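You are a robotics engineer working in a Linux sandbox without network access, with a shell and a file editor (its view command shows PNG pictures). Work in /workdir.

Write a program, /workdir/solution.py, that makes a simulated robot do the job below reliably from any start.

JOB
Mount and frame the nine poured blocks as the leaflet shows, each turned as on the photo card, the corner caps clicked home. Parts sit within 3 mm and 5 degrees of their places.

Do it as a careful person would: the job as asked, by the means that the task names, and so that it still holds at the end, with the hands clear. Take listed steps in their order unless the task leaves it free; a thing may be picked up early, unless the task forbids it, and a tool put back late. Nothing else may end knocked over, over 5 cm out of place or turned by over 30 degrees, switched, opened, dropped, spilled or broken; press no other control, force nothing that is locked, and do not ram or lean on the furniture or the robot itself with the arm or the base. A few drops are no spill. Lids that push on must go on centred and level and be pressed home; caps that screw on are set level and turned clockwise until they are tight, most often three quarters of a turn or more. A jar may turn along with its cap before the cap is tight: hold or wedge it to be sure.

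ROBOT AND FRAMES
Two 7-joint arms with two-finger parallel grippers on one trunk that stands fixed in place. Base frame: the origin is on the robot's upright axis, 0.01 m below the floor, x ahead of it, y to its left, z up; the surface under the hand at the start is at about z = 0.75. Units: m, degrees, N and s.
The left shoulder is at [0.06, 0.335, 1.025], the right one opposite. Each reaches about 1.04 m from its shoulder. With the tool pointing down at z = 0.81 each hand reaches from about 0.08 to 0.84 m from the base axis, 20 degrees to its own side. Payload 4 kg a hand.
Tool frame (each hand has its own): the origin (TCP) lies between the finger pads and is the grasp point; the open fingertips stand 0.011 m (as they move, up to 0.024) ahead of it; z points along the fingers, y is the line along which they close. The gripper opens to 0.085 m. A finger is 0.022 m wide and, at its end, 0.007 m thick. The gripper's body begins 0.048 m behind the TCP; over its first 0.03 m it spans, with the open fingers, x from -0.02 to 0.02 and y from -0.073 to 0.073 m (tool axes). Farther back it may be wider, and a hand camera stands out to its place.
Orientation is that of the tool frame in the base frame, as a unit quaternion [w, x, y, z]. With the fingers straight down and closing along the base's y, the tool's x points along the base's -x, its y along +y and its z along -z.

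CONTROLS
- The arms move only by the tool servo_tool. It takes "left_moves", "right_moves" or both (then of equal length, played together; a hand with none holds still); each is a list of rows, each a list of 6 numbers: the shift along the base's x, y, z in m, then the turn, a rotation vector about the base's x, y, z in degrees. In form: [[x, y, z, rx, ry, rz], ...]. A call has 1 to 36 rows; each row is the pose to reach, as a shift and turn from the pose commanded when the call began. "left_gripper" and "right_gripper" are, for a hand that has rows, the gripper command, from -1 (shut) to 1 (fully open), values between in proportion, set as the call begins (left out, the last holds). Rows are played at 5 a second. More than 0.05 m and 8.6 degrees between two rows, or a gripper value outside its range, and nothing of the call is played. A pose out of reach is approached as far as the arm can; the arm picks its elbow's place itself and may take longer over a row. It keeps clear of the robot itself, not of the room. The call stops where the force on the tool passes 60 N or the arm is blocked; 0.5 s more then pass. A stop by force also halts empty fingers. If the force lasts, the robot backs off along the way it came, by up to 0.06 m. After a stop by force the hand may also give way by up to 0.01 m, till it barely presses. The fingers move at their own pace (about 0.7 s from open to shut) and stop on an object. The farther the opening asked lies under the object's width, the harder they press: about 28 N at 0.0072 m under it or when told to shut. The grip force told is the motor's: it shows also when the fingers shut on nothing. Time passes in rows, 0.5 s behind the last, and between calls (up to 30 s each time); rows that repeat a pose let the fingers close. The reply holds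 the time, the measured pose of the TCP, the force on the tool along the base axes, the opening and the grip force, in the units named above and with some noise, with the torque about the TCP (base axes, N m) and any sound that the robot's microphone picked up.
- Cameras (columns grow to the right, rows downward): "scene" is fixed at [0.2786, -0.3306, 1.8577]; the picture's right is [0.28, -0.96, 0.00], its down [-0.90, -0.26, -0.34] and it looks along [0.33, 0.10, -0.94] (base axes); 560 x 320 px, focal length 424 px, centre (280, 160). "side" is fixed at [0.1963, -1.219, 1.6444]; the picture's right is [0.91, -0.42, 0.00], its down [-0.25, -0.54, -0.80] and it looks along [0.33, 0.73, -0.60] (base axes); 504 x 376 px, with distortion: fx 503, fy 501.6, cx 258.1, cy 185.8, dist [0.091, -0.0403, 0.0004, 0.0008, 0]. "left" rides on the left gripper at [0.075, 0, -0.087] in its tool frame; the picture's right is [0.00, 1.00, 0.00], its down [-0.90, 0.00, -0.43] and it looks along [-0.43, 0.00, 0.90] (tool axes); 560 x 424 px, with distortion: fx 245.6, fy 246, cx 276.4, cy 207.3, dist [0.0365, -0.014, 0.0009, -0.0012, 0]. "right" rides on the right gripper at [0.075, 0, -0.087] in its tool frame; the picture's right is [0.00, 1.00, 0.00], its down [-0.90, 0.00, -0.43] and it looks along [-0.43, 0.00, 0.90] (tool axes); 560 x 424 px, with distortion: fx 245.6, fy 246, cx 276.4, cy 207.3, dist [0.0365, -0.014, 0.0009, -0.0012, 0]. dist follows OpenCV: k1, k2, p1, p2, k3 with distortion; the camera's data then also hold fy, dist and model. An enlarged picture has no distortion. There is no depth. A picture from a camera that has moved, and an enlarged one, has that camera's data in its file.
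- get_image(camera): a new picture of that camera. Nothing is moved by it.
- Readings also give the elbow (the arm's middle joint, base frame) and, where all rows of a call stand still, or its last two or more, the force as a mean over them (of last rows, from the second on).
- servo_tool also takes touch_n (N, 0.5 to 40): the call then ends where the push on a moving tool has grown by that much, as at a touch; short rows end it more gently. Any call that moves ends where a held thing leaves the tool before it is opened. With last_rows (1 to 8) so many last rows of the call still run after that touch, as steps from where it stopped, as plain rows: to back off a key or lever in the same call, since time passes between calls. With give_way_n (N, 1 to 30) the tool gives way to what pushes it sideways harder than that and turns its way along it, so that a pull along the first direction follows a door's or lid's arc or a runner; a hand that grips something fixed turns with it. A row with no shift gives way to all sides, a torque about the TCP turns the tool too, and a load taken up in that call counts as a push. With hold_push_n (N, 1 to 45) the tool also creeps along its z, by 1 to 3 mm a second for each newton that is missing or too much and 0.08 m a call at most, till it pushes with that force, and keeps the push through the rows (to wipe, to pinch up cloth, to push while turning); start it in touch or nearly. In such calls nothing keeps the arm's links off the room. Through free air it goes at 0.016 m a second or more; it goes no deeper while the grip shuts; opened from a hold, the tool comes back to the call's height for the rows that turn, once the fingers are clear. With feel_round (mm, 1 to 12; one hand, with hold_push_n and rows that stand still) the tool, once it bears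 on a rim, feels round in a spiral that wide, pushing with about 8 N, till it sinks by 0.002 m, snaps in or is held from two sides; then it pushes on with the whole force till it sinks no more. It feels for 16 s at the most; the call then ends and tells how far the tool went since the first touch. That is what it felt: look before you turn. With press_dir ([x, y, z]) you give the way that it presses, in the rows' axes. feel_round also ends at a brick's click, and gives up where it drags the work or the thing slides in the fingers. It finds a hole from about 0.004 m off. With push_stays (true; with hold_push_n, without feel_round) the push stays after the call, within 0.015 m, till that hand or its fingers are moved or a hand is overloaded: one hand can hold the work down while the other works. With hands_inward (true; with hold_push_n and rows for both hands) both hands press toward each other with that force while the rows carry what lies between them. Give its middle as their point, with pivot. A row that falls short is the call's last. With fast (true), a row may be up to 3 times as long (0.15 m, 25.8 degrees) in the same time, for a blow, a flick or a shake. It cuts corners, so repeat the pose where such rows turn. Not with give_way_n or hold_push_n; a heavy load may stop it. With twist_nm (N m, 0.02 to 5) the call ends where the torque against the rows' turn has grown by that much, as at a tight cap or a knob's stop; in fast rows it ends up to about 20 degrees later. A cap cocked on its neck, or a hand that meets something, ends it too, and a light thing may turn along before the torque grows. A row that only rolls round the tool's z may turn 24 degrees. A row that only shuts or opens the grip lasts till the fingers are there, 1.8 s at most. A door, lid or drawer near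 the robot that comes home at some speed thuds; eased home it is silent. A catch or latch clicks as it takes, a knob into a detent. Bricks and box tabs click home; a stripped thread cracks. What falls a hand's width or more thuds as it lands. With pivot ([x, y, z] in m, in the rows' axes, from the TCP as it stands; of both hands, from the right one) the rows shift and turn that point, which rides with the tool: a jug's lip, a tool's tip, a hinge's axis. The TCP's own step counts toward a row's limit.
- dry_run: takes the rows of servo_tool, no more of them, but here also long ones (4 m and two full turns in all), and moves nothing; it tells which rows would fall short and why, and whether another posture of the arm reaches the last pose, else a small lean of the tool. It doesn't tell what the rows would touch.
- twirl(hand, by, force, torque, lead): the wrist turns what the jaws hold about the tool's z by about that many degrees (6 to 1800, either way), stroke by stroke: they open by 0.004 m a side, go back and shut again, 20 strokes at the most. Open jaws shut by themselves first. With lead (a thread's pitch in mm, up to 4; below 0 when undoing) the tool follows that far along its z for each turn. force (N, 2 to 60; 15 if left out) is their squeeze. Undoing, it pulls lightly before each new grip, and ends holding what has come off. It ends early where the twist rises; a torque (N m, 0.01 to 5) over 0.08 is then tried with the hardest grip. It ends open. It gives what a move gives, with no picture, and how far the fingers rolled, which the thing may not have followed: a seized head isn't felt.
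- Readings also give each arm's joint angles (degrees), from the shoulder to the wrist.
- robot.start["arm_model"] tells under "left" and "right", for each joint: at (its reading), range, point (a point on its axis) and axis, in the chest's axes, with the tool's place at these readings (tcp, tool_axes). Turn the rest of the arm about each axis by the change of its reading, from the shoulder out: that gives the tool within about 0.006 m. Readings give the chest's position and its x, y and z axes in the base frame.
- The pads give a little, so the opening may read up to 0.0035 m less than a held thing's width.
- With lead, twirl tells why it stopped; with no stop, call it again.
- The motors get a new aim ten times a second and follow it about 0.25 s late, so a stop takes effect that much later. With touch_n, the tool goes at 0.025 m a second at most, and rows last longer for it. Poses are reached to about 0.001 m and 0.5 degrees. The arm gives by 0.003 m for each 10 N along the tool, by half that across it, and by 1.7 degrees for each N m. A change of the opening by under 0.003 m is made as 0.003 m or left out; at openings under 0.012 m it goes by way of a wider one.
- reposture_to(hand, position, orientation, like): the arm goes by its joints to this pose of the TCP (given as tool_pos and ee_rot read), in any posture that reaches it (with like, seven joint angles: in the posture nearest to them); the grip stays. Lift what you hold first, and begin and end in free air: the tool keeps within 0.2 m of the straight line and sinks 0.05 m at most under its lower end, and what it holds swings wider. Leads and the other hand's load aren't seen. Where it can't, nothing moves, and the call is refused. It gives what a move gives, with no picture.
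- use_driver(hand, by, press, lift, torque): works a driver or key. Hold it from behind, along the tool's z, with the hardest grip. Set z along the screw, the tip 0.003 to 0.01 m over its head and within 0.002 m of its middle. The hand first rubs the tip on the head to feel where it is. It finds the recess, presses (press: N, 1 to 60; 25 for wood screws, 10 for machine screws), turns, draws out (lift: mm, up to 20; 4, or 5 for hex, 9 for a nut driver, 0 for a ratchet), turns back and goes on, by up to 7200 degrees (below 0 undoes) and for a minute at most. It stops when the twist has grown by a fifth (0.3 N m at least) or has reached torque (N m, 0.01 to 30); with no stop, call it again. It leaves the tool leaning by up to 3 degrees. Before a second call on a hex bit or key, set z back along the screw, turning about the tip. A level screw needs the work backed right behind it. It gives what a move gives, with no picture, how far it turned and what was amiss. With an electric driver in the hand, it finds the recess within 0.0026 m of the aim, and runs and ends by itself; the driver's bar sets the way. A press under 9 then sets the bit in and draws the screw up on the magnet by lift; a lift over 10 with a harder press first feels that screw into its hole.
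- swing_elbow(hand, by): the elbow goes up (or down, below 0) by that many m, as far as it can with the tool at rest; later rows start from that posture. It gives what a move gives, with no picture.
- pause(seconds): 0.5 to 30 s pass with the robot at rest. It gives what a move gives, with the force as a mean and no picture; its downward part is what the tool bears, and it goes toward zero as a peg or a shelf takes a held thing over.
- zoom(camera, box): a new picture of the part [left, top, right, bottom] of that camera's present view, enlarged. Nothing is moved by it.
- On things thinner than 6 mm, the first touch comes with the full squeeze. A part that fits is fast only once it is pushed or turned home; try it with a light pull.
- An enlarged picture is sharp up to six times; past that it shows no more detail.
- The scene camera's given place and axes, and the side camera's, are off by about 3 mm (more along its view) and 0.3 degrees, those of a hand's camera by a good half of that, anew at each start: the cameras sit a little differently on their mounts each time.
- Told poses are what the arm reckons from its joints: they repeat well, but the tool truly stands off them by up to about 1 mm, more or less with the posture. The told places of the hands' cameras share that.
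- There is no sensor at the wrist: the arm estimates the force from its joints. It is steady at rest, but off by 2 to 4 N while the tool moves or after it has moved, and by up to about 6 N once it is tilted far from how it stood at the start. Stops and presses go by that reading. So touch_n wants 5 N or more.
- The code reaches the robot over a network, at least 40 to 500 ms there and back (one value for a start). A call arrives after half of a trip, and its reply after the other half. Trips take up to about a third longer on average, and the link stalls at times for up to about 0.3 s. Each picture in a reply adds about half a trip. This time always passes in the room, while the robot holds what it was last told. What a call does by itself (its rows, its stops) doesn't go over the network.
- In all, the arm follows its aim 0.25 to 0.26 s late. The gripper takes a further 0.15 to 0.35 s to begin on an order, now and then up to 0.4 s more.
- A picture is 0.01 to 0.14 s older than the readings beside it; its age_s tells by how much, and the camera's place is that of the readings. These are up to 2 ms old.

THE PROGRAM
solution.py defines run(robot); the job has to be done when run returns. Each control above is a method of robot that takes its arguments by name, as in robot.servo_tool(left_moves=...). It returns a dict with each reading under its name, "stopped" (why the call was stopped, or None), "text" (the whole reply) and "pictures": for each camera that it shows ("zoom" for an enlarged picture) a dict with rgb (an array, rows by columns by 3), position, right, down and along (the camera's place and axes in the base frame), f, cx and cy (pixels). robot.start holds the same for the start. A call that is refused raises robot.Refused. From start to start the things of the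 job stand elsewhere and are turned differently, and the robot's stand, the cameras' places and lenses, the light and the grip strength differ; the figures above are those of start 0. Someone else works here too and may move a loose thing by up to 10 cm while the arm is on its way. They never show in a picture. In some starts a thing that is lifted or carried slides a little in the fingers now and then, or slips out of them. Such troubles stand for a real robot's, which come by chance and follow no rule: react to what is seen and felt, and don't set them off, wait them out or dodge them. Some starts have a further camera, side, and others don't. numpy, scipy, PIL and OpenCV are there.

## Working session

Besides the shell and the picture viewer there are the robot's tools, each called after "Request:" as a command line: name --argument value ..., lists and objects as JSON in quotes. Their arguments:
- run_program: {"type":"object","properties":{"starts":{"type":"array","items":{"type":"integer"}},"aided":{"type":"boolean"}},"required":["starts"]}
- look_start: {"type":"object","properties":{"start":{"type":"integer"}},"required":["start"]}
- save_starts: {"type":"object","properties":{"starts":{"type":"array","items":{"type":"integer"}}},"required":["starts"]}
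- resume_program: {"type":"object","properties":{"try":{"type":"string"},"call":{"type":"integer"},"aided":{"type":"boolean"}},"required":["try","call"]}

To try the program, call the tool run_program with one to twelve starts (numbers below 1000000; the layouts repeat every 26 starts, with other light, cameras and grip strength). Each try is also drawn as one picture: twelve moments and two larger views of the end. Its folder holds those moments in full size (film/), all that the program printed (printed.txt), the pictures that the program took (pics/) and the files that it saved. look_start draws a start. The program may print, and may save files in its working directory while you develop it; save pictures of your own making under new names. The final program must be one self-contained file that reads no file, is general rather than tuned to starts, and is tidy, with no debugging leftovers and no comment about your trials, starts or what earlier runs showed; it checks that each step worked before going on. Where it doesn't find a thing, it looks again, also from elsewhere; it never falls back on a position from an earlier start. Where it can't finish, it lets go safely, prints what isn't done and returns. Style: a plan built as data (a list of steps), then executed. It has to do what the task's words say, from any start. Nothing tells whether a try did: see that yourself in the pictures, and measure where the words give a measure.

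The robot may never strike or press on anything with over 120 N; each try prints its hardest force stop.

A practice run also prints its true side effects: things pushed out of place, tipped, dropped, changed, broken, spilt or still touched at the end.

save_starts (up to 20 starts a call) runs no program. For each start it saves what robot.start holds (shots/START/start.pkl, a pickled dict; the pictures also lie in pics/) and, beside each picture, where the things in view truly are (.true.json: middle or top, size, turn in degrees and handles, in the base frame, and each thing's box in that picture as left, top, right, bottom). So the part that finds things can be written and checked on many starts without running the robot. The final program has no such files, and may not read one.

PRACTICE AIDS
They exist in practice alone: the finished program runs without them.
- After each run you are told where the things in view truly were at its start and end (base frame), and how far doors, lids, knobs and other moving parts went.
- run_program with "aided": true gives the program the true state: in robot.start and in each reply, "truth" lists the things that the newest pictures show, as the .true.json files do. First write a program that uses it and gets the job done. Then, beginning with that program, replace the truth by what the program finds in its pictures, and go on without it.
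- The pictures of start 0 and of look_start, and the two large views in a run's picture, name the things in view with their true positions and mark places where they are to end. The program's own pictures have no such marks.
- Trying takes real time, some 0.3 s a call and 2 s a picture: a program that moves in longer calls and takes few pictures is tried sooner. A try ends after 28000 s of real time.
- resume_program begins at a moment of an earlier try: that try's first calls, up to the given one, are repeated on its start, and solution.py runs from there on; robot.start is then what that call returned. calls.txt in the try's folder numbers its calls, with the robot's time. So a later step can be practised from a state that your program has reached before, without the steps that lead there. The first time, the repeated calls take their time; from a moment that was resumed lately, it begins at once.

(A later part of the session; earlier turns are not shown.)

```bash
cd /workdir && cat src/p4_plan.py src/p7_run.py
```

```text
# ---------------------------------------------------------------- room to move

@dataclass(eq=False)
class Part:
    kind: str
    pose: np.ndarray
    tile: int = None
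    quality: float = 0.0        # how well it was seen; zero if it has gone astray
    flat: bool = True           # whether it lies flat on the table
    turned: int = 0             # by how many quarter turns it is overturned
    seat: np.ndarray = None     # its pose on the board, once it is mounted
    fast: bool = False          # whether it has clicked home

    @property
    def width(self):
        return SIZE[self.kind][2 if "rail" in self.kind and self.turned == 1 else 1]

    def corners(self, margin=0.0, pose=None):
        half = SIZE[self.kind] / 2
        return apply(self.pose if pose is None else pose, CORNERS * (half + margin) + UP * half)

    def covers(self, points, margin):
        """Whether any of the points lies within the part's outline, seen from above."""
        return (abs(apply(inverse(self.pose), points)[..., :2]) < SIZE[self.kind][:2] / 2 + margin).all(-1).any()

    def boxes(self, margin=0.0):
        return [(self.pose @ pose, half + margin) for pose, half in solids(self.kind)]


def underside(size, margin=0.0, spacing=0.005):
    xs, ys = (np.linspace(-half, half, int(2 * half / spacing) + 2) for half in size[:2] / 2 + margin)
    return grid(xs, ys).reshape(-1, 3)


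def hand_points(opening):
    """Points all over the outside of the gripper, its camera and the wrist, in the tool frame."""
    def slab(xs, ys, zs):
        return np.array(list(itertools.product(xs, ys, zs)))
    y, z = opening / 2, fingertip(opening)
    half = [slab(np.linspace(-0.011, 0.011, 5), (y, y + 0.007 + 0.22 * back), [z - back])
            for back in (0, 0.005, 0.01, 0.016, 0.024, 0.034)]
    half += [slab((-0.0135, 0, 0.0135), (y, y + 0.012, y + 0.025), [z - 0.04]),
             slab((-0.02, 0.02), (y, y + 0.018, y + 0.035), [z - 0.05]),
             slab((-0.02, 0.02), (0.03, 0.073), (-0.065, -0.1)),
             slab((-0.045, 0.045), (0, 0.04), (-0.08, -0.14, -0.22)),
             slab((0.06, 0.1), (0, 0.025), (-0.08, -0.12))]
    return np.vstack(half + [points * [1, -1, 1] for points in half])


class Terrain:
    """Heights above the table, on a grid."""

    CELL, ORIGIN, SHAPE = 0.001, np.array([0.1, -0.95]), (1150, 1900)

    def __init__(self, heights):
        self.heights = heights

    @classmethod
    def from_views(cls, views, table, loose, back):
        """What is neither bare table nor within a loose outline; at the back it rises like a leaning card."""
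        coarse = 4
        points = grid(*(cls.ORIGIN[k] + np.arange(coarse / 2, cls.SHAPE[k], coarse) * cls.CELL for k in (0, 1)), table)
        bare = np.zeros(points.shape[:2], np.uint8)
        for view in views:
            colours, seen = view.sample(points)
            bare |= ndimage.binary_opening(seen & looks_bare(*np.moveaxis(tones(colours) - table_tone(view), -1, 0)))
        for corners in loose:
            cv2.fillConvexPoly(bare, cv2.convexHull(cls.cells(corners)[:, ::-1] // coarse), 1)
        labels, _ = ndimage.label(bare)
        taken = ndimage.binary_opening(labels != np.bincount(labels[labels > 0]).argmax(), np.ones((6, 6)))
        labels, _ = ndimage.label(taken & (points[..., 0] > back))
        standing = np.isin(labels, labels[-1][labels[-1] > 0])
        depth = np.zeros(bare.shape, np.float32)
        for row in range(1, len(depth)):
            depth[row] = (depth[row - 1] + coarse * cls.CELL) * standing[row]
        heights = np.maximum(0.03 * taken, ndimage.maximum_filter(np.minimum(2 * depth + 0.02 * standing, 0.32), 5))
        return cls(cv2.resize(np.float32(heights), cls.SHAPE[::-1], interpolation=cv2.INTER_NEAREST))

    @classmethod
    def cells(cls, points):
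        return np.clip(np.round((points[..., :2] - cls.ORIGIN) / cls.CELL), 0, np.array(cls.SHAPE) - 1).astype(np.int32)

    def with_boxes(self, boxes, table):
        heights = np.zeros_like(self.heights)
        for corners in sorted((apply(pose, CORNERS * half) for pose, half in boxes), key=lambda c: c[:, 2].max()):
            cv2.fillConvexPoly(heights, cv2.convexHull(self.cells(corners)[:, ::-1]), corners[:, 2].max() - table)
        return Terrain(np.maximum(heights, self.heights))

    def widened(self, margin):
        width = 2 * round(margin / self.CELL) + 1
        shape = cv2.MORPH_ELLIPSE if width < 20 else cv2.MORPH_RECT
        return Terrain(cv2.dilate(self.heights, cv2.getStructuringElement(shape, (width, width))))

    def under(self, points):
        cells = self.cells(points)
        return self.heights[cells[..., 0], cells[..., 1]]

    def clearance(self, poses, points, table):
        """For each pose, the least height of its points over whatever stands on the table."""
        world = points @ np.swapaxes(poses[..., :3, :3], -1, -2) + poses[..., None, :3, 3]
        below = self.under(world)
        return np.where(below > 0, world[..., 2] - table - below, 1.0).min(-1)


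# ---------------------------------------------------------------- grasps

LEANS = range(-20, 50, 5)
TURNS = {"block": 90, "long rail": 180, "short rail": 180, "cap": 15}
FINGER_GAP = {"block": 0.0055, "long rail": 0.0025, "short rail": 0.0025, "cap": 0.002}


def finger_pose(point, yaw, lean, opening):
    """The tool pose that puts the middle of the fingertips' lowest edge at point."""
    turn = tool_pose([0, 0, 0], yaw, lean)
    return shifted(turn, point - apply(turn, [-0.011 if lean >= 0 else 0.011, 0, fingertip(opening)]))


def drawn_back(pose):
    """A tool pose, moved back so that the fingers don't hide what is below it."""
    ahead = frame(yaw=yaw_of(pose))[:3, 0]
    return shifted(pose, -ahead * (0.03 + 0.05 * pose[:3, 2] @ ahead))


def poking_poses(point):
    """Tool poses, turned and leaning every way, that set the shut fingertips on point."""
    return np.array([finger_pose(point, yaw, lean, 0.0) @ frame([-0.001 if lean else -0.011, 0, 0])
                     for yaw in range(0, 360, 15) for lean in range(0, 55, 5)])


def grasp_pose(kind, turn, lean):
    """The tool's pose in the part's frame, with the pads' patch of contact centred on the part."""
    length, width, height = SIZE[kind]
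    pose = finger_pose(UP * FINGER_GAP[kind], 0, lean, width)
    pad = apply(pose, grid(np.linspace(-0.011, 0.011, 23), fingertip(width) - np.linspace(0, 0.03, 31))[..., [0, 2, 1]])
    along = -pad[pad[..., 2] < (CAP_RIM if kind == "cap" else height), 0].mean()
    if "rail" in kind:      # forward of its middle, so that the camera sees the hole at its end
        camera = pose @ CAMERA_MOUNT
        limit = camera[:3, :3] @ [0, -0.75, 1]
        along = max(along, length / 2 - camera[0, 3] + (camera[2, 3] - height) * limit[0] / limit[2] - 0.004)
    return frame(yaw=turn) @ shifted(pose, [along, 0, 0])


GRASPS = {kind: np.array([grasp_pose(kind, turn, lean) for turn in range(0, 360, step) for lean in LEANS])
          for kind, step in TURNS.items()}


def strain(hand, poses, spare=0.002):
    """How awkward tool poses are for an arm; infinite where they are out of its reach."""
    lean = np.degrees(np.arccos(np.clip(-poses[..., 2, 2], -1, 1)))
    bend, twist = wrist_angles(hand, poses)
    cost = ((lean / 35) ** 2 + (twist / 135) ** 4 + (np.maximum(stretch(hand, poses) - 0.67, 0) / 0.05) ** 2
            + (np.maximum(30 - bend, 0) / 15) ** 2)
    return np.where(reachable(hand, poses, spare), cost, np.inf)


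def strains(kind, poses, spare=0.002):
    """The strain of each grasp on a part at each of the poses: (poses, hands, grasps)."""
    tools = np.asarray(poses)[:, None] @ GRASPS[kind]
    return np.stack([strain(hand, tools, spare) for hand in HANDS], axis=1)


def seatings(kind, seat):
    """The poses on the board that count as this seat."""
    return [seat @ frame(yaw=turn) for turn in range(0, 360, 360 if kind == "block" else TURNS[kind])]


@dataclass
class Transfer:
    hand: str
    grasp: np.ndarray
    opening: float
    seat: np.ndarray = None     # where it goes on the board, or else
    stop: np.ndarray = None     # where it is set down to be taken anew


# ---------------------------------------------------------------- the plan

@dataclass
class Step:
    name: str
    action: str
    hand: str = None
    kind: str = None
    tile: int = None
    seat: np.ndarray = None     # in the board's frame
    tries: int = 4


def make_plan():
    """The leaflet's steps: the blocks row by row, the long rails, the short rails, the caps."""
    def mount(name, kind, position, yaw=0, tile=None):
        return Step(name, "fit_cap" if kind == "cap" else "mount", kind=kind, tile=tile, seat=frame(position, yaw), tries=16)

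    rows, columns = ("top", "middle", "bottom"), ("left", "middle", "right")
    plan = [Step("unfold the arms", "get_ready"), Step("find the board, the card and the parts", "look_round")]
    plan += [Step(f"calibrate the {hand} camera", "tune_camera", hand) for hand in HANDS[::-1]]
    plan += [Step("measure where the parts lie", "measure_parts"), Step("bring the board within reach", "draw_board_in")]
    plan += [mount(f"{rows[tile // 3]} {columns[tile % 3]} block", "block", pocket, tile=tile)
             for tile, pocket in enumerate(POCKETS)]
    plan += [mount(f"{columns[1 - side]} rail", "long rail", [0, side * PIN_Y, BOARD[2]]) for side in (1, -1)]
    plan += [mount(f"{rows[1 - end]} rail", "short rail", [end * PIN_X, 0, BOARD[2]], 90) for end in (1, -1)]
    plan += [mount(f"{rows[2 * (k // 2)]} {columns[2 * (k % 2)]} cap", "cap", pin + UP * (BOARD[2] + SIZE["long rail"][2]))
             for k, pin in enumerate(PINS)]
    return plan


def carry_out(job, step, refused):
    """Tries a step till it works; tells whether it did."""
    for _ in range(step.tries):
        try:
            job.let_go()
            print(step.name, job.rig.reply["time_s"])  #D
            getattr(job, step.action)(step)
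            return True
        except (Trouble, refused) as trouble:
            print(f"{step.name}: {trouble}")
    return False


def run(robot):
    job, plan = Job(robot), make_plan()
    while plan and carry_out(job, plan[0], robot.Refused):
        plan.pop(0)
    for action in (job.let_go, job.park):
        try:
            action()
        except (Trouble, robot.Refused) as trouble:
            print(f"while clearing the hands: {trouble}")
    print("Not done: " + "; ".join(step.name for step in plan) if plan else "The picture is mounted and framed.")
```

```bash
cd /workdir && cat src/p5_bench.py
```

```text
# ---------------------------------------------------------------- what is where

class Bench:
    """Knows the things on the table, looks for them, and moves the hands about above them."""

    def __init__(self, robot):
        self.rig = Rig(robot)
        self.table = NOMINAL_TABLE
        self.level = dict.fromkeys(HANDS, NOMINAL_TABLE)    # the table's height as each arm reckons it
        self.board = self.photo = self.tiles = None
        self.parts = []
        self.phantoms = []                                  # sightings that a close look didn't bear out
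        self.fixtures = Terrain(np.zeros(Terrain.SHAPE, np.float32))
        self.hand = HANDS[0]                                # the hand at work; the other one is parked
        self.held = self.in_hand = None

    # -- state

    def tool(self):
        return self.rig.pose(self.hand)

    def set_board(self, pose):
        self.board = frame(pose[:3, 3], yaw_of(pose))
        for part in self.parts:
            if part.seat is not None:
                part.pose = self.board @ part.seat

    def loose(self, kind=None, tile=None):
        return [part for part in self.parts
                if part.seat is None and part is not self.held and kind in (None, part.kind) and tile in (None, part.tile)]

    def mounted(self, seat):
        return next((part for part in self.parts if part.seat is not None and apart(part.seat, seat) < 0.001), None)

    def empty_pockets(self):
        return sorted(set(range(9)) - {part.tile for part in self.parts if part.seat is not None})

    def blockers(self, *but):
        if self.held is not None:
            self.held.pose = self.tool() @ self.in_hand
        return [box for part in self.parts if part not in but and part.quality for box in part.boxes(0.0012)]

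    def terrain(self, *but):
        boxes = [box for part in self.parts if part not in (*but, self.held) for box in part.boxes()]
        if self.board is not None:
            boxes.append((self.board @ frame(UP * BOARD / 2), BOARD / 2))
            boxes.append((self.board @ frame([BOARD[0] / 2 + 0.01, 0, 0.004]), np.array([0.014, 0.016, 0.004])))
            boxes += [(self.board @ frame(pin + UP * PIN_TOP / 2), np.array([PIN_RADIUS, PIN_RADIUS, PIN_TOP / 2]))
                      for pin in PINS]
        return self.fixtures.with_boxes(boxes, self.table)

    # -- getting about

    def travel(self, goal, opening=None):
        """Takes the hand to goal; an empty one first puts its arm's posture right if that has drifted."""
        if self.held is None and self.rig.wound_up(self.hand):
            with contextlib.suppress(Trouble):
                self.cross(tool_pose([0.46, 0.38 * SIDE[self.hand], 1.05], 0))
            if self.tool()[2, 3] < 1.0:
                self.rig.lift(self.hand, 0.12, 0.03)
            self.rig.unfold(self.hand)
        self.cross(goal, opening)

    def cross(self, goal, opening=None):
        """Up, across and down to goal, high enough for the hand and its load to clear everything."""
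        hand, start = self.hand, self.rig.aim[self.hand]
        points = hand_points(max(self.rig.opening(hand), opening or 0))
        if self.held is not None:
            points = np.vstack([points, apply(self.in_hand, underside(SIZE[self.held.kind]))])
        terrain = self.terrain().widened(0.008)
        lowest = self.table + 0.012 + max(pose[2, 3] - apply(pose, points)[:, 2].min() for pose in (start, goal))
        detour = self.round_the_board(start, goal) if self.held is not None and self.held.kind == "cap" else []
        ways = sorted(itertools.product(np.arange(0, 0.36, 0.006), (0, 0.06, 0.12, 0.2)), key=lambda w: w[0] + 0.7 * w[1])
        for rise, back in ways:
            ends = [at_height(pose, max(pose[2, 3], lowest + rise)) for pose in (start, goal)]
            via = [at_height(pose, lowest + rise) for pose in detour] or [shifted(p, [-back, 0, 0]) for p in ends if back]
            corners = [ends[0], *via, ends[1]]
            way = [within_reach(hand, pose) for pose in ends[:1] + between(hand, corners, 0.012, 2.5)]
            if terrain.clearance(np.array(way), points, self.table).min() > 0.009:
                break
        else:
            raise Trouble("there is no free way for the hand")
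        stopped = way[0][2, 3] - start[2, 3] > 0.002 and self.rig.move(hand, way[0], step=0.015)
        stopped = stopped or self.rig.glide(hand, *way[::3 if self.held is None else 2], way[-1], way[-1], goal,
                                            opening=opening, step=0.04 if self.held is None else 0.025)
        self.check_grip()
        if stopped:
            raise Trouble(f"the arm was stopped on its way: {stopped}")

    def round_the_board(self, start, goal):
        """Poses that lead past the board's front, so that a cap is never over the gaps between the blocks."""
        def cost(via):
            stations = [pose[:3, 3] for pose in (start, *via, goal)]
            return sum(np.linalg.norm(b - a) * (1 + 10 * self.over_board(np.linspace(a, b, 40), 0.01).mean())
                       for a, b in zip(stations, stations[1:]))

        corners = sorted(apply(self.board, CORNERS[::2] * (BOARD / 2 + 0.04)), key=lambda corner: corner[0])[:2]
        yaw, lean = tool_numbers(self.hand, goal)[3:5]
        choices = [[tool_pose([x, y, goal[2, 3]], yaw, lean + change) for change in sorted(range(-30, 31, 5), key=abs)]
                   for x, y, _ in corners]
        corners = [next((pose for pose in poses if reachable(self.hand, pose, 0.01)), poses[0]) for poses in choices]
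        return min((via for count in range(3) for via in itertools.permutations(corners, count)), key=cost)

    def check_grip(self):
        if self.held is not None and self.rig.opening(self.hand) < self.held.width - 0.006:
            self.held.pose = self.tool() @ self.in_hand
            self.held.quality, self.held = 0.0, None
            self.rig.rest(self.hand, 2, self.rig.opening(self.hand) + 0.004)
            raise Trouble("it slipped out of the fingers")

    def park(self):
        self.travel(tool_pose([0.33, 0.56 * SIDE[self.hand], 1.06], 20 * SIDE[self.hand]))

    def use(self, hand):
        if hand != self.hand:
            self.park()
            self.hand = hand

    def nearer_hand(self, point):
        """The hand at work, unless the other one is much better placed for point."""
        return min(HANDS, key=lambda hand: max(np.linalg.norm((point - SHOULDER[hand])[:2]), 0.78) - 0.02 * (hand == self.hand))

    def look_at(self, point, distance, turn=0.0, lean=25.0, opening=0.0):
        """Takes the camera to where it sees point, staying clear of whatever stands on the table."""
        pose = camera_pose(self.hand, point, bearing(self.hand, point) + turn, lean, distance)
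        terrain = self.terrain().widened(0.02)
        for _ in range(20):
            if terrain.clearance(pose, hand_points(FULL_OPENING), self.table) > 0.03:
                break
            pose = within_reach(self.hand, shifted(pose, [-0.02, 0, 0.005]))
        self.travel(pose, opening if self.held is None else None)

    # -- the board and the card

    def fit_board(self, views, pose, slack, reaches, by_rails=True):
        """Mounted rails hide the board's edges, but stand for them only within the play of their holes."""
        mounted = [part for part in self.parts if part.seat is not None and "rail" in part.kind and by_rails]
        empty, rails = self.empty_pockets(), [part.seat[:3, 3] for part in mounted]
        blockers = self.blockers(*mounted) + [(pose @ inverse(self.board) @ box, half)
                                              for part in mounted for box, half in part.boxes(-0.001)]
        return fit_outline(views, pose, lambda eye: board_outline(eye, empty, rails), slack, reaches, blockers=blockers)

    def find_board(self):
        """Finds the board from high up, then from straight above, and tells its hanger's side."""
        places = [np.array([x, y, self.table]) for x, y in ((0.62, -0.08), (0.62, 0.15), (0.5, -0.3), (0.45, 0.0))]
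        for place in ([] if self.board is None else [self.board[:3, 3]]) + places:
            self.look_at(place, 0.43, -bearing(self.hand, place) / 2)
            score, rough = spot_board(self.rig.view(self.hand), self.table, self.empty_pockets())
            if score < 0.3:
                continue
            self.look_at(rough[:3, 3], 0.38, -bearing(self.hand, rough[:3, 3]) - 80 * SIDE[self.hand], 20)
            view, options = self.rig.view(self.hand), []
            rough = spot_board(view, self.table, self.empty_pockets())[1]
            for turn in (0, 90, 180, 270):
                self.set_board(rough @ frame(yaw=turn))
                fit = self.fit_board([view], self.board, [0.01, 0.01, 0.015, 0.2, 0.2, 3], (0.008, 0.006, 0.004, 0.002))
                hanger = hanger_evidence(view, fit.pose) or 0.0
                if fit.good(0.6, 60) and hanger > 0.1:
                    options.append((fit.share + hanger, turn, fit.pose))
            if options:
                return self.set_board(max(options)[2])
        raise Trouble("the backing board isn't to be seen")

    def find_card(self):
        """Reads the photo card's tiles, each from a picture that doesn't overexpose it."""
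        readings = []
        for hand, y, turn in (("right", -0.3, 0), ("right", -0.45, 0), ("right", -0.15, -15), ("right", 0, 0),
                              ("left", 0.15, 0), ("left", 0.4, 0)):
            self.use(hand)
            self.travel(within_reach(hand, tool_pose([0.6, self.board[1, 3] + y, 1.12], turn, 48)), FULL_OPENING)
            view = self.rig.view(hand)
            photo = locate_photo(view)
            if photo is None:
                continue
            for view in (self.rig.view(hand, apply(photo, CORNERS * [0.14, 0.14, 0])), view):
                tiles = read_photo(view, photo)
                if tiles is not None:
                    readings.append(tiles)
                    self.photo, self.tiles = photo, [min(versions, key=overexposure) for versions in zip(*readings)]
            if readings and not any(map(overexposure, self.tiles)):
                break
        if not readings:
            raise Trouble("the photo card isn't to be seen")

    def calibrate_hand(self, hand):
        """Feels the board's height and learns from several views of it how the hand's camera sits."""
        self.use(hand)
        spots = apply(self.board, [[x, y, BOARD[2]] for x in (-0.106, 0.106) for y in (-0.04, 0.04)])
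        poses = np.array([finger_pose(spot, yaw_of(self.board) + turn, lean, 0.0)
                          for spot in spots for turn in (90, -90) for lean in LEANS])
        pose = poses[strain(hand, poses).argmin()]
        self.travel(shifted(pose, UP * 0.03), 0.0)
        self.rig.lower(hand, 0.018, 8, 0.005)
        if not self.rig.lower(hand, 0.026, 6):
            raise Trouble("the board can't be felt")
        self.rig.rest(hand)
        tips = apply(self.tool(), [[x, 0, fingertip(0.0)] for x in (-0.011, 0.011)])
        board = at_height(self.board, tips[:, 2].min() - BOARD[2])
        if abs(board[2, 3] - self.board[2, 3]) > 0.01:
            raise Trouble("the board isn't as high as it looks")
        views, fits = [], []
        for turn, lean, distance in ((-75, 20, 0.22), (0, 0, 0.19), (0, 22, 0.32), (75, 15, 0.21), (90, 38, 0.23)):
            self.look_at(board[:3, 3], distance, turn, lean)
            view = self.rig.view(hand)
            fit = self.fit_board([view], board, [0.01] * 3 + [2] * 3, (0.007, 0.004, 0.002, 0.001))
            if fit.good(0.7, 100):
                views.append(view)
                fits.append(fit)
        if len(views) < 4:
            raise Trouble("the board isn't where it was")
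        self.rig.correction[hand], board = calibrate(views, fits, board)
        for view in views:
            view.correct(self.rig.correction[hand])
            if apart(self.fit_board([view], board, LYING, (0.007, 0.002)).pose, board) > 0.0012:
                raise Trouble("the views of the board don't agree")
        self.table = self.level[hand] = board[2, 3]
        self.set_board(board)

    # -- the loose parts

    def recognise(self, views, kinds, near=None, rise=None):
        """The loose parts of these kinds that the views agree on: flat on the table, or else askew about rise above it."""
        area = {} if near is None else {"centre": near, "radius": 0.26 if rise is None or "block" not in kinds else 0.12}
        floor, slack, found = self.level[self.hand] + (rise or 0), LYING if rise is None else TUMBLED, []
        tiles = {number: self.tiles[number] for number in self.empty_pockets() if "block" in kinds}
        for view in views if tiles else ():
            for tile, pose in spot_blocks(Overhead([view], floor + SIZE["block"][2], **area), tiles):
                pose, likeness = match_block(view, pose, tiles[tile], slack)
                fit = fit_part(views, "block", pose, slack, (0.003, 0.002, 0.001)) if likeness > 0.6 else Fit(pose)
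                if likeness * fit.share > 0.42:
                    found.append(Part("block", fit.pose, tile, likeness * fit.share))
        overhead, rails = Overhead(views, floor + 0.0065, **area), [kind for kind in kinds if "rail" in kind]
        for _, pose in spot_rails(overhead)[:12] if rails else ():
            quality, kind, turned, pose = identify_rail(views, rails, at_height(pose, floor), slack)
            if quality > (0.6 if rise is None else 0.4):
                found.append(Part(kind, pose, None, quality, turned=turned))
        for score, pose in spot_caps(overhead, rise is None)[:12] if "cap" in kinds else ():
            fit = fit_part(views, "cap", at_height(pose, floor), slack, (0.004, 0.002))
            foreign = (self.fixtures.under(ring(fit.pose[:3, 3], 0.02)[:, :3]) > 0).mean()
            if score > 0.3 and fit.good(0.6) and foreign < 0.4:
                found.append(Part("cap", fit.pose, None, min(2 * score, 0.8) * fit.share * (1 - foreign / 2)))
        for part in found:
            part.flat = rise is None
            part.quality *= 0.6 + 0.4 * unit(views[0].eye - part.pose[:3, 3])[2]
        return [part for part in found if self.plausible(part, views[0].eye)]

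    def plausible(self, part, eye):
        """Whether a sighting is neither a mounted part, nor a picture on the card, nor known to be false."""
        point = part.pose[:3, 3]
        mounted = any(other.seat is not None and other.kind.split()[-1] in part.kind and other.covers(point, -0.002)
                      and abs(other.pose[2, 3] - point[2]) < 0.008 for other in self.parts)
        doubts = sum((kind, flat) == (part.kind, part.flat) and apart(pose, part.pose) < 0.015 for kind, flat, pose in self.phantoms)
        return not (mounted or doubts > 1 or (part.flat and self.over_board(point))
                    or hidden(eye, point[None], [(self.photo, np.array([0.17, 0.14, 0.002]))])[0])

    def over_board(self, points, margin=0.0):
        return (abs(apply(inverse(self.board), points)[..., :2]) < BOARD[:2] / 2 + margin).all(-1)

    def take_stock(self, sightings):
        """Updates the list of loose parts; fresh sightings go before what was known."""
        def support(part):
            agreeing = sum(other.kind == part.kind and apart(other.pose, part.pose) < 0.007 for other in sightings)
            return part.quality * min(agreeing, 3) ** 0.5

        known = self.loose()
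        kept = [part for part in self.parts if part not in known]
        fresh = []
        for part in sorted(sightings, key=support, reverse=True) + sorted(known, key=lambda part: -part.quality):
            alike = [other for other in kept + fresh if (other.kind, other.tile) == (part.kind, part.tile)]
            if len(alike) < COUNT[part.kind] and not any(other.covers(part.pose[:3, 3], 0.005) for other in fresh):
                fresh.append(part)
        self.parts = kept + fresh

    def survey(self, shift=0.0):
        """Looks over the whole table with both hands."""
        views, sightings = [], []
        for hand in sorted(HANDS, key=lambda hand: hand != self.hand):
            self.use(hand)
            for x, y, lean in ((0.62, 0.43, 32), (0.62, 0.13, 32), (0.45, 0.13, 22), (0.45, 0.43, 22)):
                self.travel(within_reach(hand, tool_pose([x - shift, (y - shift) * SIDE[hand], 1.03], 0, lean)), 0.0)
                views.append(self.rig.view(hand))
                sightings += self.recognise(views[-1:], SIZE)
        self.take_stock(sightings)
        outlines = [part.corners(0.012) for part in self.parts if part.kind != "cap"]
        outlines.append(apply(self.board, CORNERS * (BOARD / 2 + 0.02)))
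        self.fixtures = Terrain.from_views(views, self.table, outlines, apply(self.photo, [-PHOTO / 2, 0, 0])[0] - 0.12)

    def close_views(self, part, pose):
        """An enlarged picture of a part; of a rail, one of either end of what is in view of it."""
        length, _, height = SIZE[part.kind]
        spine = grid(np.linspace(0.012 - length / 2, length / 2 - 0.012, 40), [0.0], height)[:, 0]
        spine = spine[self.rig.outlook(self.hand).shows(apply(pose, spine))]
        if "rail" not in part.kind or len(spine) < 2:
            return [self.rig.view(self.hand, part.corners(0.01, pose))]
        return [self.rig.view(self.hand, apply(pose, end + CORNERS * [0.016, 0.014, 0.002])) for end in spine[[0, -1]]]

    def measure(self, part, pose, tight, wide, views=None):
        """A close fit of a part: within the tight slack of its expected pose, unless a wide one fits much better."""
        def fit(start, slack, reaches):
            return fit_part(views, part.kind, start, slack, reaches, blockers, part.turned)

        views = views or self.close_views(part, pose)
        blockers = self.blockers(part) + [(self.board @ frame(UP * BOARD / 2), BOARD / 2 - 0.001)]
        close = max((fit(pose, tight, reaches) for reaches in ((0.0012, 0.0008), (0.003, 0.0015, 0.0008))),
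                    key=lambda option: option.share)
        if close.share > 0.9:
            return close
        spread = np.r_[wide[:3], np.radians(wide[3:])]
        starts = [pose @ from_twist(sign * row) for row in np.diag(spread)[np.array(wide) > [0.002] * 3 + [2] * 3]
                  for sign in (-1, 1)] + [pose, shifted(pose, -2 * UP * wide[2])]
        if part.kind == "block":
            tile = self.tiles[part.tile]
            starts.append(match_block(views[0], pose, tile, wide)[0])
        best = max((fit(start, wide, (0.003, 0.002, 0.0012, 0.0008)) for start in starts),
                   key=lambda option: option.share * min(option.count, 15 + close.count))
        print("      measure", [(round(f.share, 2), f.count, (to_twist(inverse(pose) @ f.pose) * 1000).round(1).tolist()) for f in (close, best)])  #D
        if best.share <= close.share + 0.08:
            return close
        if part.kind == "block":
            return max(best, close, key=lambda option: option.share + 2 * match_block(views[0], option.pose, tile)[1])
        return best

    def missing(self, kind, tile):
        """How many parts of a kind are neither mounted nor known to lie somewhere."""
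        return COUNT[kind] - sum(bool(part.quality) for part in self.parts if (part.kind, part.tile) == (kind, tile))

    def seek(self, lost):
        """Looks round the place where a part was last, from several sides unless it lies flat."""
        lost.quality = 0.0
        point, missing, views = at_height(lost.pose, self.table)[:3, 3], self.missing(lost.kind, lost.tile), []
        self.use(self.nearer_hand(point))
        for spot in apply(frame(point, bearing(self.hand, point)), [[0, 0, 0], [0, 0.11, 0], [-0.08, 0, 0], [0, -0.11, 0]]):
            self.look_at(spot, 0.27)
            views.append(self.rig.view(self.hand))
            self.take_stock(self.recognise(views[-1:], SIZE, point))
            if self.missing(lost.kind, lost.tile) < missing:
                return
        sightings = [part for rise in np.arange(0, 0.04, 0.008) for part in self.recognise(views, [lost.kind], point, rise)
                     if part.tile == lost.tile and all(apart(part.pose, other.pose) > 0.01 for other in self.loose() if other.quality)]
        print("   askew", [(round(p.quality, 2), p.turned, (p.pose[:3, 3] - UP * self.table).round(3).tolist(), round(tilt_of(p.pose))) for p in sorted(sightings, key=lambda p: -p.quality)[:3]])  #D
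        self.parts = [part for part in self.parts if part is not lost] + sorted(sightings, key=lambda part: part.quality)[-1:]

    def find(self, kind, tile):
        """The loose parts of a kind, after looking for whatever has gone astray."""
        for lost in self.loose():
            if lost in self.parts and not lost.quality:
                self.seek(lost)
        for shift in (0.05, -0.05):
            if not self.loose(kind, tile):
                self.survey(shift)
            if not self.loose(kind, tile):
                self.seek(Part(kind, shifted(self.board, [0, shift, 0]), tile))
        if not self.loose(kind, tile):
            self.phantoms = []
            raise Trouble("it isn't to be seen")
        return self.loose(kind, tile)
```

```bash
cd /workdir && sed -n 1,290p src/p6_job.py
```

```text
# ---------------------------------------------------------------- handling

ENTRY = {"block": POCKET_DEPTH, "long rail": PIN_TOP - BOARD[2], "short rail": PIN_TOP - BOARD[2] - 0.007,
         "cap": PIN_TOP - BOARD[2] - 0.014}     # how far above its seat a part begins to engage
SEATED = {"block": 0.0014, "long rail": 0.0022, "short rail": 0.0013, "cap": 0.0045}   # a cap before its press
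HOVER = {"block": 0.042, "long rail": 0.052, "short rail": 0.052, "cap": 0.052}    # over the table


class Job(Bench):
    """The actions that the plan's steps name."""

    # -- choosing how

    def grasp_costs(self, part, poses, gaps=(0.016, 0.01, 0.005)):
        """The cost of each grasp (poses, hands, grasps), and the widest opening that has room (poses, grasps)."""
        terrain = self.terrain(part)
        tight, roomy = terrain.widened(0.001), terrain.widened(0.004)
        tools = np.asarray(poses)[:, None] @ GRASPS[part.kind]
        penalty, widest = np.full(tools.shape[:2], np.inf), np.zeros(tools.shape[:2])
        for rank, opening in enumerate(SIZE[part.kind][1] + np.array(gaps)):
            points = hand_points(opening)
            cost = np.where(tight.clearance(tools, points, self.table) < 0.0003, np.inf,
                            0.3 * rank + 1.0 * (roomy.clearance(tools, points, self.table) < 0.0003))
            widest[cost < penalty] = opening
            penalty = np.minimum(penalty, cost)
        return strains(part.kind, poses) + penalty[:, None], widest

    def stops(self, part, reserved=(), room=0.028):
        """Poses on free stretches of the table, outside the reserved boxes, where a part may be set down."""
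        taken = self.terrain(part).with_boxes(reserved, self.table).widened(room)
        tall = Terrain(np.float32(self.fixtures.heights > 0.04)).widened(0.12)
        yaws = range(0, TURNS[part.kind], 15)
        spots = grid(np.arange(0.3, 0.8, 0.025), np.arange(-0.6, 0.6, 0.025), self.table).reshape(-1, 3)
        poses = np.array([frame(spot, yaw) for spot in spots for yaw in yaws])
        footprint = underside(SIZE[part.kind], spacing=0.03)
        return poses[(taken.clearance(poses, footprint, self.table) > 0) & (tall.clearance(poses, footprint, self.table) > 0)]

    def route(self, part, seat):
        """(cost, first transfer) of the easiest way to bring a part to its seat, with up to two stops."""
        seats = seatings(part.kind, seat)
        (first,), (openings,) = self.grasp_costs(part, [part.pose])
        last, _ = self.grasp_costs(part, [at_height(self.board, self.table) @ s for s in seats], [0.005])
        total, stops = first + last, []
        if total.min() > 4:
            stops = self.stops(part)
        if len(stops):
            midway = strains(part.kind, stops, 0.012)
            detour = sum(np.linalg.norm((stops - end)[:, :2, 3], axis=1) for end in (part.pose, self.board @ seat))
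            onward = np.full(len(stops), np.inf)
            for _ in range(2):
                finish = np.minimum(last.min(0), (midway + onward[:, None, None]).min(0))
                onward = (midway + finish).min((1, 2)) + 3 + 2 * detour
            total = np.concatenate([total, first + midway + onward[:, None, None]])
        total[:, 1 - HANDS.index(self.hand)] += 0.1
        end, hand, grasp = np.unravel_index(total.argmin(), total.shape)
        target = {"seat": seats[end]} if end < len(seats) else {"stop": stops[end - len(seats)]}
        return total.min(), Transfer(HANDS[hand], GRASPS[part.kind][grasp], openings[grasp], **target)

    # -- taking and leaving

    def confirm(self, part):
        """Measures a lying part from where the hand is; it must lie where and as it was thought to."""
        views = self.close_views(part, part.pose)
        slack = np.multiply(LYING if part.flat else TUMBLED, [0.5, 0.5, 0.5, 0.7, 0.7, 0.3])
        turned, fit = part.turned, self.measure(part, part.pose, STILL if part.flat else slack, slack, views)
        for other, yaw in ATTITUDES[part.kind] if fit.share < 0.85 else ():
            trial = fit_part(views, part.kind, part.pose @ frame(yaw=yaw), np.r_[slack[:5], 15], (0.004, 0.002, 0.001),
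                             self.blockers(part), other)
            if trial.share > fit.share + 0.1 * (other != turned):
                turned, fit = other, trial
        if part.kind == "cap" and turned != 1:
            turned = 2 * shows_hole(views[0], fit.pose)
        print("   confirm", turned, round(fit.share, 2), fit.count, (to_twist(inverse(part.pose) @ fit.pose) * 1000).round(1))  #D
        if not fit.good(0.6):
            part.quality = 0.0
            self.phantoms.append((part.kind, part.flat, part.pose))
            raise Trouble("it isn't where it was")
        changed = turned != part.turned or abs(wrap(yaw_of(fit.pose) - yaw_of(part.pose))) > 15
        part.pose, part.turned = fit.pose, turned
        if changed:
            raise Trouble("it lies another way round")

    def pick(self, part, transfer):
        self.use(transfer.hand)
        hand, width = self.hand, part.width
        if part.flat:
            part.pose = at_height(part.pose, self.level[hand])
        self.travel(shifted(part.pose @ transfer.grasp, UP * 0.045), transfer.opening)
        self.confirm(part)
        target = part.pose @ transfer.grasp
        self.rig.move(hand, shifted(target, UP * 0.022), step=0.01)
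        self.rig.move(hand, shifted(target, UP * 0.003), target, step=0.004, rest=2, touch_n=8)
        if self.tool()[2, 3] - target[2, 3] > 0.002:
            part.quality = 0.0
            raise Trouble("the fingers met something")
        self.rig.rest(hand, 7, width - 0.009)
        if not -0.005 < self.rig.opening(hand) - width < 0.002:
            part.quality = 0.0
            raise Trouble("the fingers didn't close on it")
        error = inverse(self.tool()) @ target
        self.held, self.phantoms = part, [phantom for phantom in self.phantoms if apart(phantom[2], part.pose) > 0.03]
        self.in_hand = from_twist(to_twist(error) * [1, 0, 1, 0, 1, 0]) @ inverse(transfer.grasp)
        print("   grip", self.rig.opening(hand), self.rig.reply[hand + "_grip_force"], (to_twist(error) * 1000).round(1))  #D

    def measure_held(self):
        """Measures how the part sits in the fingers; tells how far that is from what was assumed."""
        part, assumed = self.held, self.tool() @ self.in_hand
        closing = abs(self.in_hand[1, :3]) > 0.4
        fit = self.measure(part, assumed, [0.001, 0.001, 0.0003, 0.3, 0.3, 0.5],
                           np.r_[0.0015, 0.0015, 0.004, np.where(closing, 4, 1)])
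        print("   held", round(fit.share, 2), fit.count, (to_twist(inverse(assumed) @ fit.pose) * 1000).round(1))  #D
        if not fit.good(0.5, 12):
            raise Trouble("it can't be made out in the fingers")
        self.in_hand = inverse(self.tool()) @ fit.pose
        return np.linalg.norm(part.corners(pose=fit.pose) - part.corners(pose=assumed), axis=1).max()

    def release(self):
        part, hand = self.held, self.hand
        part.pose, self.held = self.tool() @ self.in_hand, None
        self.rig.play(hand, [at_height(self.rig.aim[hand], self.tool()[2, 3])] * 6, part.width + 0.005)
        self.rig.lift(hand, 0.04)

    def set_down(self, pose, reserved=()):
        """Sets the held part down on the table, elsewhere if it meets something there."""
        part, pose = self.held, at_height(pose, self.level[self.hand])
        self.travel(shifted(pose @ inverse(self.in_hand), UP * 0.024))
        try:
            self.measure_held()
        except Trouble:
            part.quality = 0.0
        if not self.rig.move(self.hand, shifted(pose @ inverse(self.in_hand), UP * 0.008), step=0.004, touch_n=10):
            self.rig.lower(self.hand, 0.015, 6)
        self.check_grip()
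        if self.height_over(pose) > 0.006 and len(reserved) < 20:
            return self.let_go([*reserved, (shifted(pose, UP * 0.01), SIZE[part.kind] / 2 + [0.03, 0.03, 0])])
        self.release()
        part.pose, part.flat = frame(np.r_[part.pose[:2, 3], pose[2, 3]], yaw_of(part.pose)), True
        return None

    def let_go(self, reserved=()):
        """Leaves the hand empty and above the things."""
        if self.held is not None:
            stops = self.stops(self.held, reserved)
            stops = np.concatenate([stops @ frame(yaw=turn) for turn in range(0, 360, max(TURNS[self.held.kind], 45))])
            tools = stops @ inverse(self.in_hand)
            cost = strain(self.hand, tools) + 8 * np.linalg.norm((tools - self.tool())[:, :2, 3], axis=1)
            if np.isfinite(cost).any():
                return self.set_down(stops[cost.argmin()], reserved)
            self.rig.lower(self.hand, self.tool()[2, 3] - self.table, 6, 0.003)
            self.held.quality = 0.0
            self.release()
        elif self.tool()[2, 3] < self.table + 0.06:
            self.rig.rest(self.hand, 5, self.rig.opening(self.hand) + 0.006)
            self.rig.lift(self.hand, 0.05)

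    def turn_cap(self, cap):
        """Takes an overturned cap, swings it by most of a quarter turn and lets it settle on the table."""
        (cost,), (openings,) = self.grasp_costs(cap, [cap.pose])
        turns, leans = np.array(list(itertools.product(range(0, 360, TURNS["cap"]), LEANS))).T
        wanted = leans + (np.where(turns == 0, 60, -60) if cap.turned == 1 else np.where(leans < 15, 77, -77))
        ends = np.clip(wanted, -32, 62)
        cost = cost + np.where((turns % 180 == 0) | (cap.turned == 2), (ends / 35) ** 2 + abs(wanted - ends) / 4, np.inf)
        if not np.isfinite(cost.min()):
            return self.drag(cap)
        hand, grasp = np.unravel_index(cost.argmin(), cost.shape)
        poses = (self.stops(cap, room=0.05)[:, None] @ [finger_pose(UP * 0.006, yaw, ends[grasp], SIZE["cap"][1])
                                                        for yaw in range(0, 360, 20)]).reshape(-1, 4, 4)
        cost = strain(HANDS[hand], poses, 0.01) + 12 * np.linalg.norm((poses - cap.pose)[:, :2, 3], axis=1)
        cost[self.terrain(cap).widened(0.015).clearance(poses, hand_points(0.03), self.table) < 0.015] = np.inf
        cost[self.fixtures.widened(0.03).clearance(poses, hand_points(0.03), self.table) < 0.1] = np.inf
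        if not np.isfinite(cost).any():
            raise Trouble("there is no room to turn it")
        print("   turn", cap.turned, HANDS[hand], leans[grasp], np.isfinite(cost).sum(), tool_numbers(HANDS[hand], poses[cost.argmin()]).round(3))  #D
        self.pick(cap, Transfer(HANDS[hand], GRASPS["cap"][grasp], openings[grasp]))
        self.travel(shifted(poses[cost.argmin()], UP * 0.008))
        self.rig.lower(self.hand, 0.018, 6)
        cap.quality = 0.0
        return self.release()

    def roll_rail(self, rail):
        """Rolls an overturned rail a quarter turn back by passing it between the hands, which lean apart."""
        (cost,), (openings,) = self.grasp_costs(rail, [rail.pose])
        if not np.isfinite(cost.min()):
            return self.drag(rail)
        number, choice = np.unravel_index(cost.argmin(), cost.shape)
        giver, taker, grasp = HANDS[number], HANDS[1 - number], GRASPS[rail.kind][choice]
        behind = shifted(grasp, [-0.06 / grasp[0, 0], 0, 0])
        before, after = (attitude(rail.kind, rail.turned - 0.5) @ inverse(attitude(rail.kind, rail.turned - k)) for k in (0, 1))
        places = np.array([frame(spot + UP * z, yaw) for z in (0.025, 0.045, 0.07) for yaw in range(0, 360, 15)
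                           for spot in grid(np.arange(0.42, 0.75, 0.04), np.arange(-0.36, 0.37, 0.04), self.table).reshape(-1, 3)])
        tools, terrain = {giver: places @ before @ grasp, taker: places @ after @ behind}, self.terrain(rail).widened(0.02)
        room = terrain.clearance(places, underside(SIZE[rail.kind], spacing=0.02), self.table)
        cost = 8 * np.linalg.norm((places - rail.pose)[:, :3, 3] * [1, 1, 8], axis=1) + 3 * (room < 1)
        cost[(room < 0.01) | ((wrist_of(tools["left"]) - wrist_of(tools["right"]))[:, 1] < 0.27)] = np.inf
        for hand, poses in tools.items():
            cost += strain(hand, poses, 0.01) + strain(hand, poses @ frame(-UP * 0.07))
            cost[terrain.clearance(poses, hand_points(0.04), self.table) < 0.008] = np.inf
        if not np.isfinite(cost.min()):
            raise Trouble("there is no room to turn it")
        print("   roll", giver, np.isfinite(cost).sum(), [tool_numbers(h, tools[h][cost.argmin()]).round(3) for h in tools])  #D
        self.pick(rail, Transfer(giver, grasp, openings[choice]))
        self.travel(tools[giver][cost.argmin()])
        self.measure_held()
        self.hand_over(self.tool() @ self.in_hand @ inverse(before) @ after, behind)
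        return self.let_go()

    def hand_over(self, pose, grasp):
        """The other hand takes the held rail, which it sees at pose, by its other two faces."""
        rail, giver, taker = self.held, self.hand, HANDS[1 - HANDS.index(self.hand)]
        target, width = pose @ grasp, sum(SIZE[rail.kind][1:]) - rail.width
        approach, taken = target @ frame(-UP * 0.07), False
        if not self.rig.move(taker, within_reach(taker, shifted(approach, UP * 0.16)), approach, opening=0.036):
            self.rig.move(taker, target, step=0.005, rest=2, touch_n=10)
            self.rig.rest(taker, 7, width - 0.009)
            taken = self.rig.opening(taker) > width - 0.005
        self.held, self.hand = None, giver if taken else taker
        away = self.rig.aim[self.hand] @ frame(-UP * 0.07)
        above = within_reach(self.hand, shifted(away, [0, 0.05 * SIDE[self.hand], 0.16]))
        for _ in range(3):
            with contextlib.suppress(Trouble):
                if not (self.rig.rest(self.hand, 6, 0.036) or self.rig.move(self.hand, away, above, step=0.02)):
                    self.park()
                    break
        self.held, self.hand = rail, taker if taken else giver
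        if taken:
            self.in_hand, rail.turned = inverse(grasp), rail.turned - 1
        self.check_grip()

    # -- fitting

    def sight_board(self, near):
        """Measures the board from where the hand is, most closely round a point of it."""
        views = [self.rig.view(self.hand), self.rig.view(self.hand, apply(self.board, near + CORNERS * [0.03, 0.03, 0.01]))]
        fit = self.fit_board(views, self.board, [0.004, 0.004, 0.0005, 0.02, 0.02, 2], (0.005, 0.003, 0.0015, 0.0008))
        print("   board", round(fit.share, 2), fit.count, (to_twist(inverse(self.board) @ fit.pose) * 1000).round(1))  #D
        if not fit.good(0.45, 30):
            return False
        self.set_board(fit.pose)
        exact = self.fit_board(views, self.board, [0.0006, 0.0006, 0.0003, 0.02, 0.02, 0.2], (0.001, 0.0006), False)
        print("   exact", round(exact.share, 2), exact.count, (to_twist(inverse(self.board) @ exact.pose) * 1000).round(1))  #D
        self.set_board(exact.pose)
        return True

    def standoff(self, target, seat):
        """A pose beside target from which the camera sees the seat past the fingers and their load."""
        hand, kind = self.hand, self.held.kind
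        outward = unit(self.board[:3, :2] @ seat[:2, 3])
        if kind == "block":
            return drawn_back(target)
        if kind == "cap":
            outlook, pin = self.rig.outlook(hand), apply(self.board @ seat, CORNERS * 0.005 + UP * 0.004)
            poses = [shifted(target, radius * apply(frame(yaw=turn), outward))
                     for turn in sorted(range(-180, 180, 15), key=abs) for radius in (0.035, 0.05, 0.065)]
            poses.sort(key=lambda pose: not outlook.shows(apply(outlook.tool @ inverse(pose), pin)).all())
        else:
            poses = [shifted(target, outward * way) for way in (0.026, -0.026)]
        return next((pose for pose in poses if reachable(hand, pose, -0.006)), poses[0])

    def hover(self, seat):
        """Holds the part beside its seat, where the camera sees both, and measures them."""
        length, width, _ = SIZE[self.held.kind]
        for _ in range(3):
            self.set_board(at_height(self.board, self.level[self.hand]))
            target = shifted(self.board @ seat @ inverse(self.in_hand), UP * (HOVER[self.held.kind] - seat[2, 3]))
            self.travel(within_reach(self.hand, self.standoff(target, seat)))
            focus = (self.board @ seat)[:3, 3] + frame(yaw=yaw_of(target))[:3, 0] * (length - width) / 2
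            if self.sight_board(apply(inverse(self.board), focus)):
                return self.measure_held()
            self.find_board()
        raise Trouble("the board can't be made out")

    def align(self, goal, height):
        """Holds the part at that height straight over its goal; tells whether it got there untouched."""
        part, limit = self.held, 0.0009 if "rail" in self.held.kind else 0.0006
        for _ in range(4):
            stopped = self.rig.glide(self.hand, shifted(goal, UP * height) @ inverse(self.in_hand), step=0.005, touch_n=8)
            self.check_grip()
            error = (part.corners(pose=self.tool() @ self.in_hand) - part.corners(pose=goal))[::2, :2]
            print("      align", (error.mean(0) * 1000).round(2), round(abs(error).max() * 1000, 2), stopped)  #D
            if stopped or np.linalg.norm(error, axis=1).max() < limit:
                break
        return not stopped and abs(error).max() < 0.002

    def engage(self, goal):
        """Lines the held part up over its goal, and a rail on its pins; tells whether that worked."""
        rail = "rail" in self.held.kind
        for _ in range(3):
            if not self.align(goal, ENTRY[self.held.kind] + (0.004 if rail else 0.0025)):
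                return False
            if self.measure_held() < (0.002 if rail else 0.0008):
```

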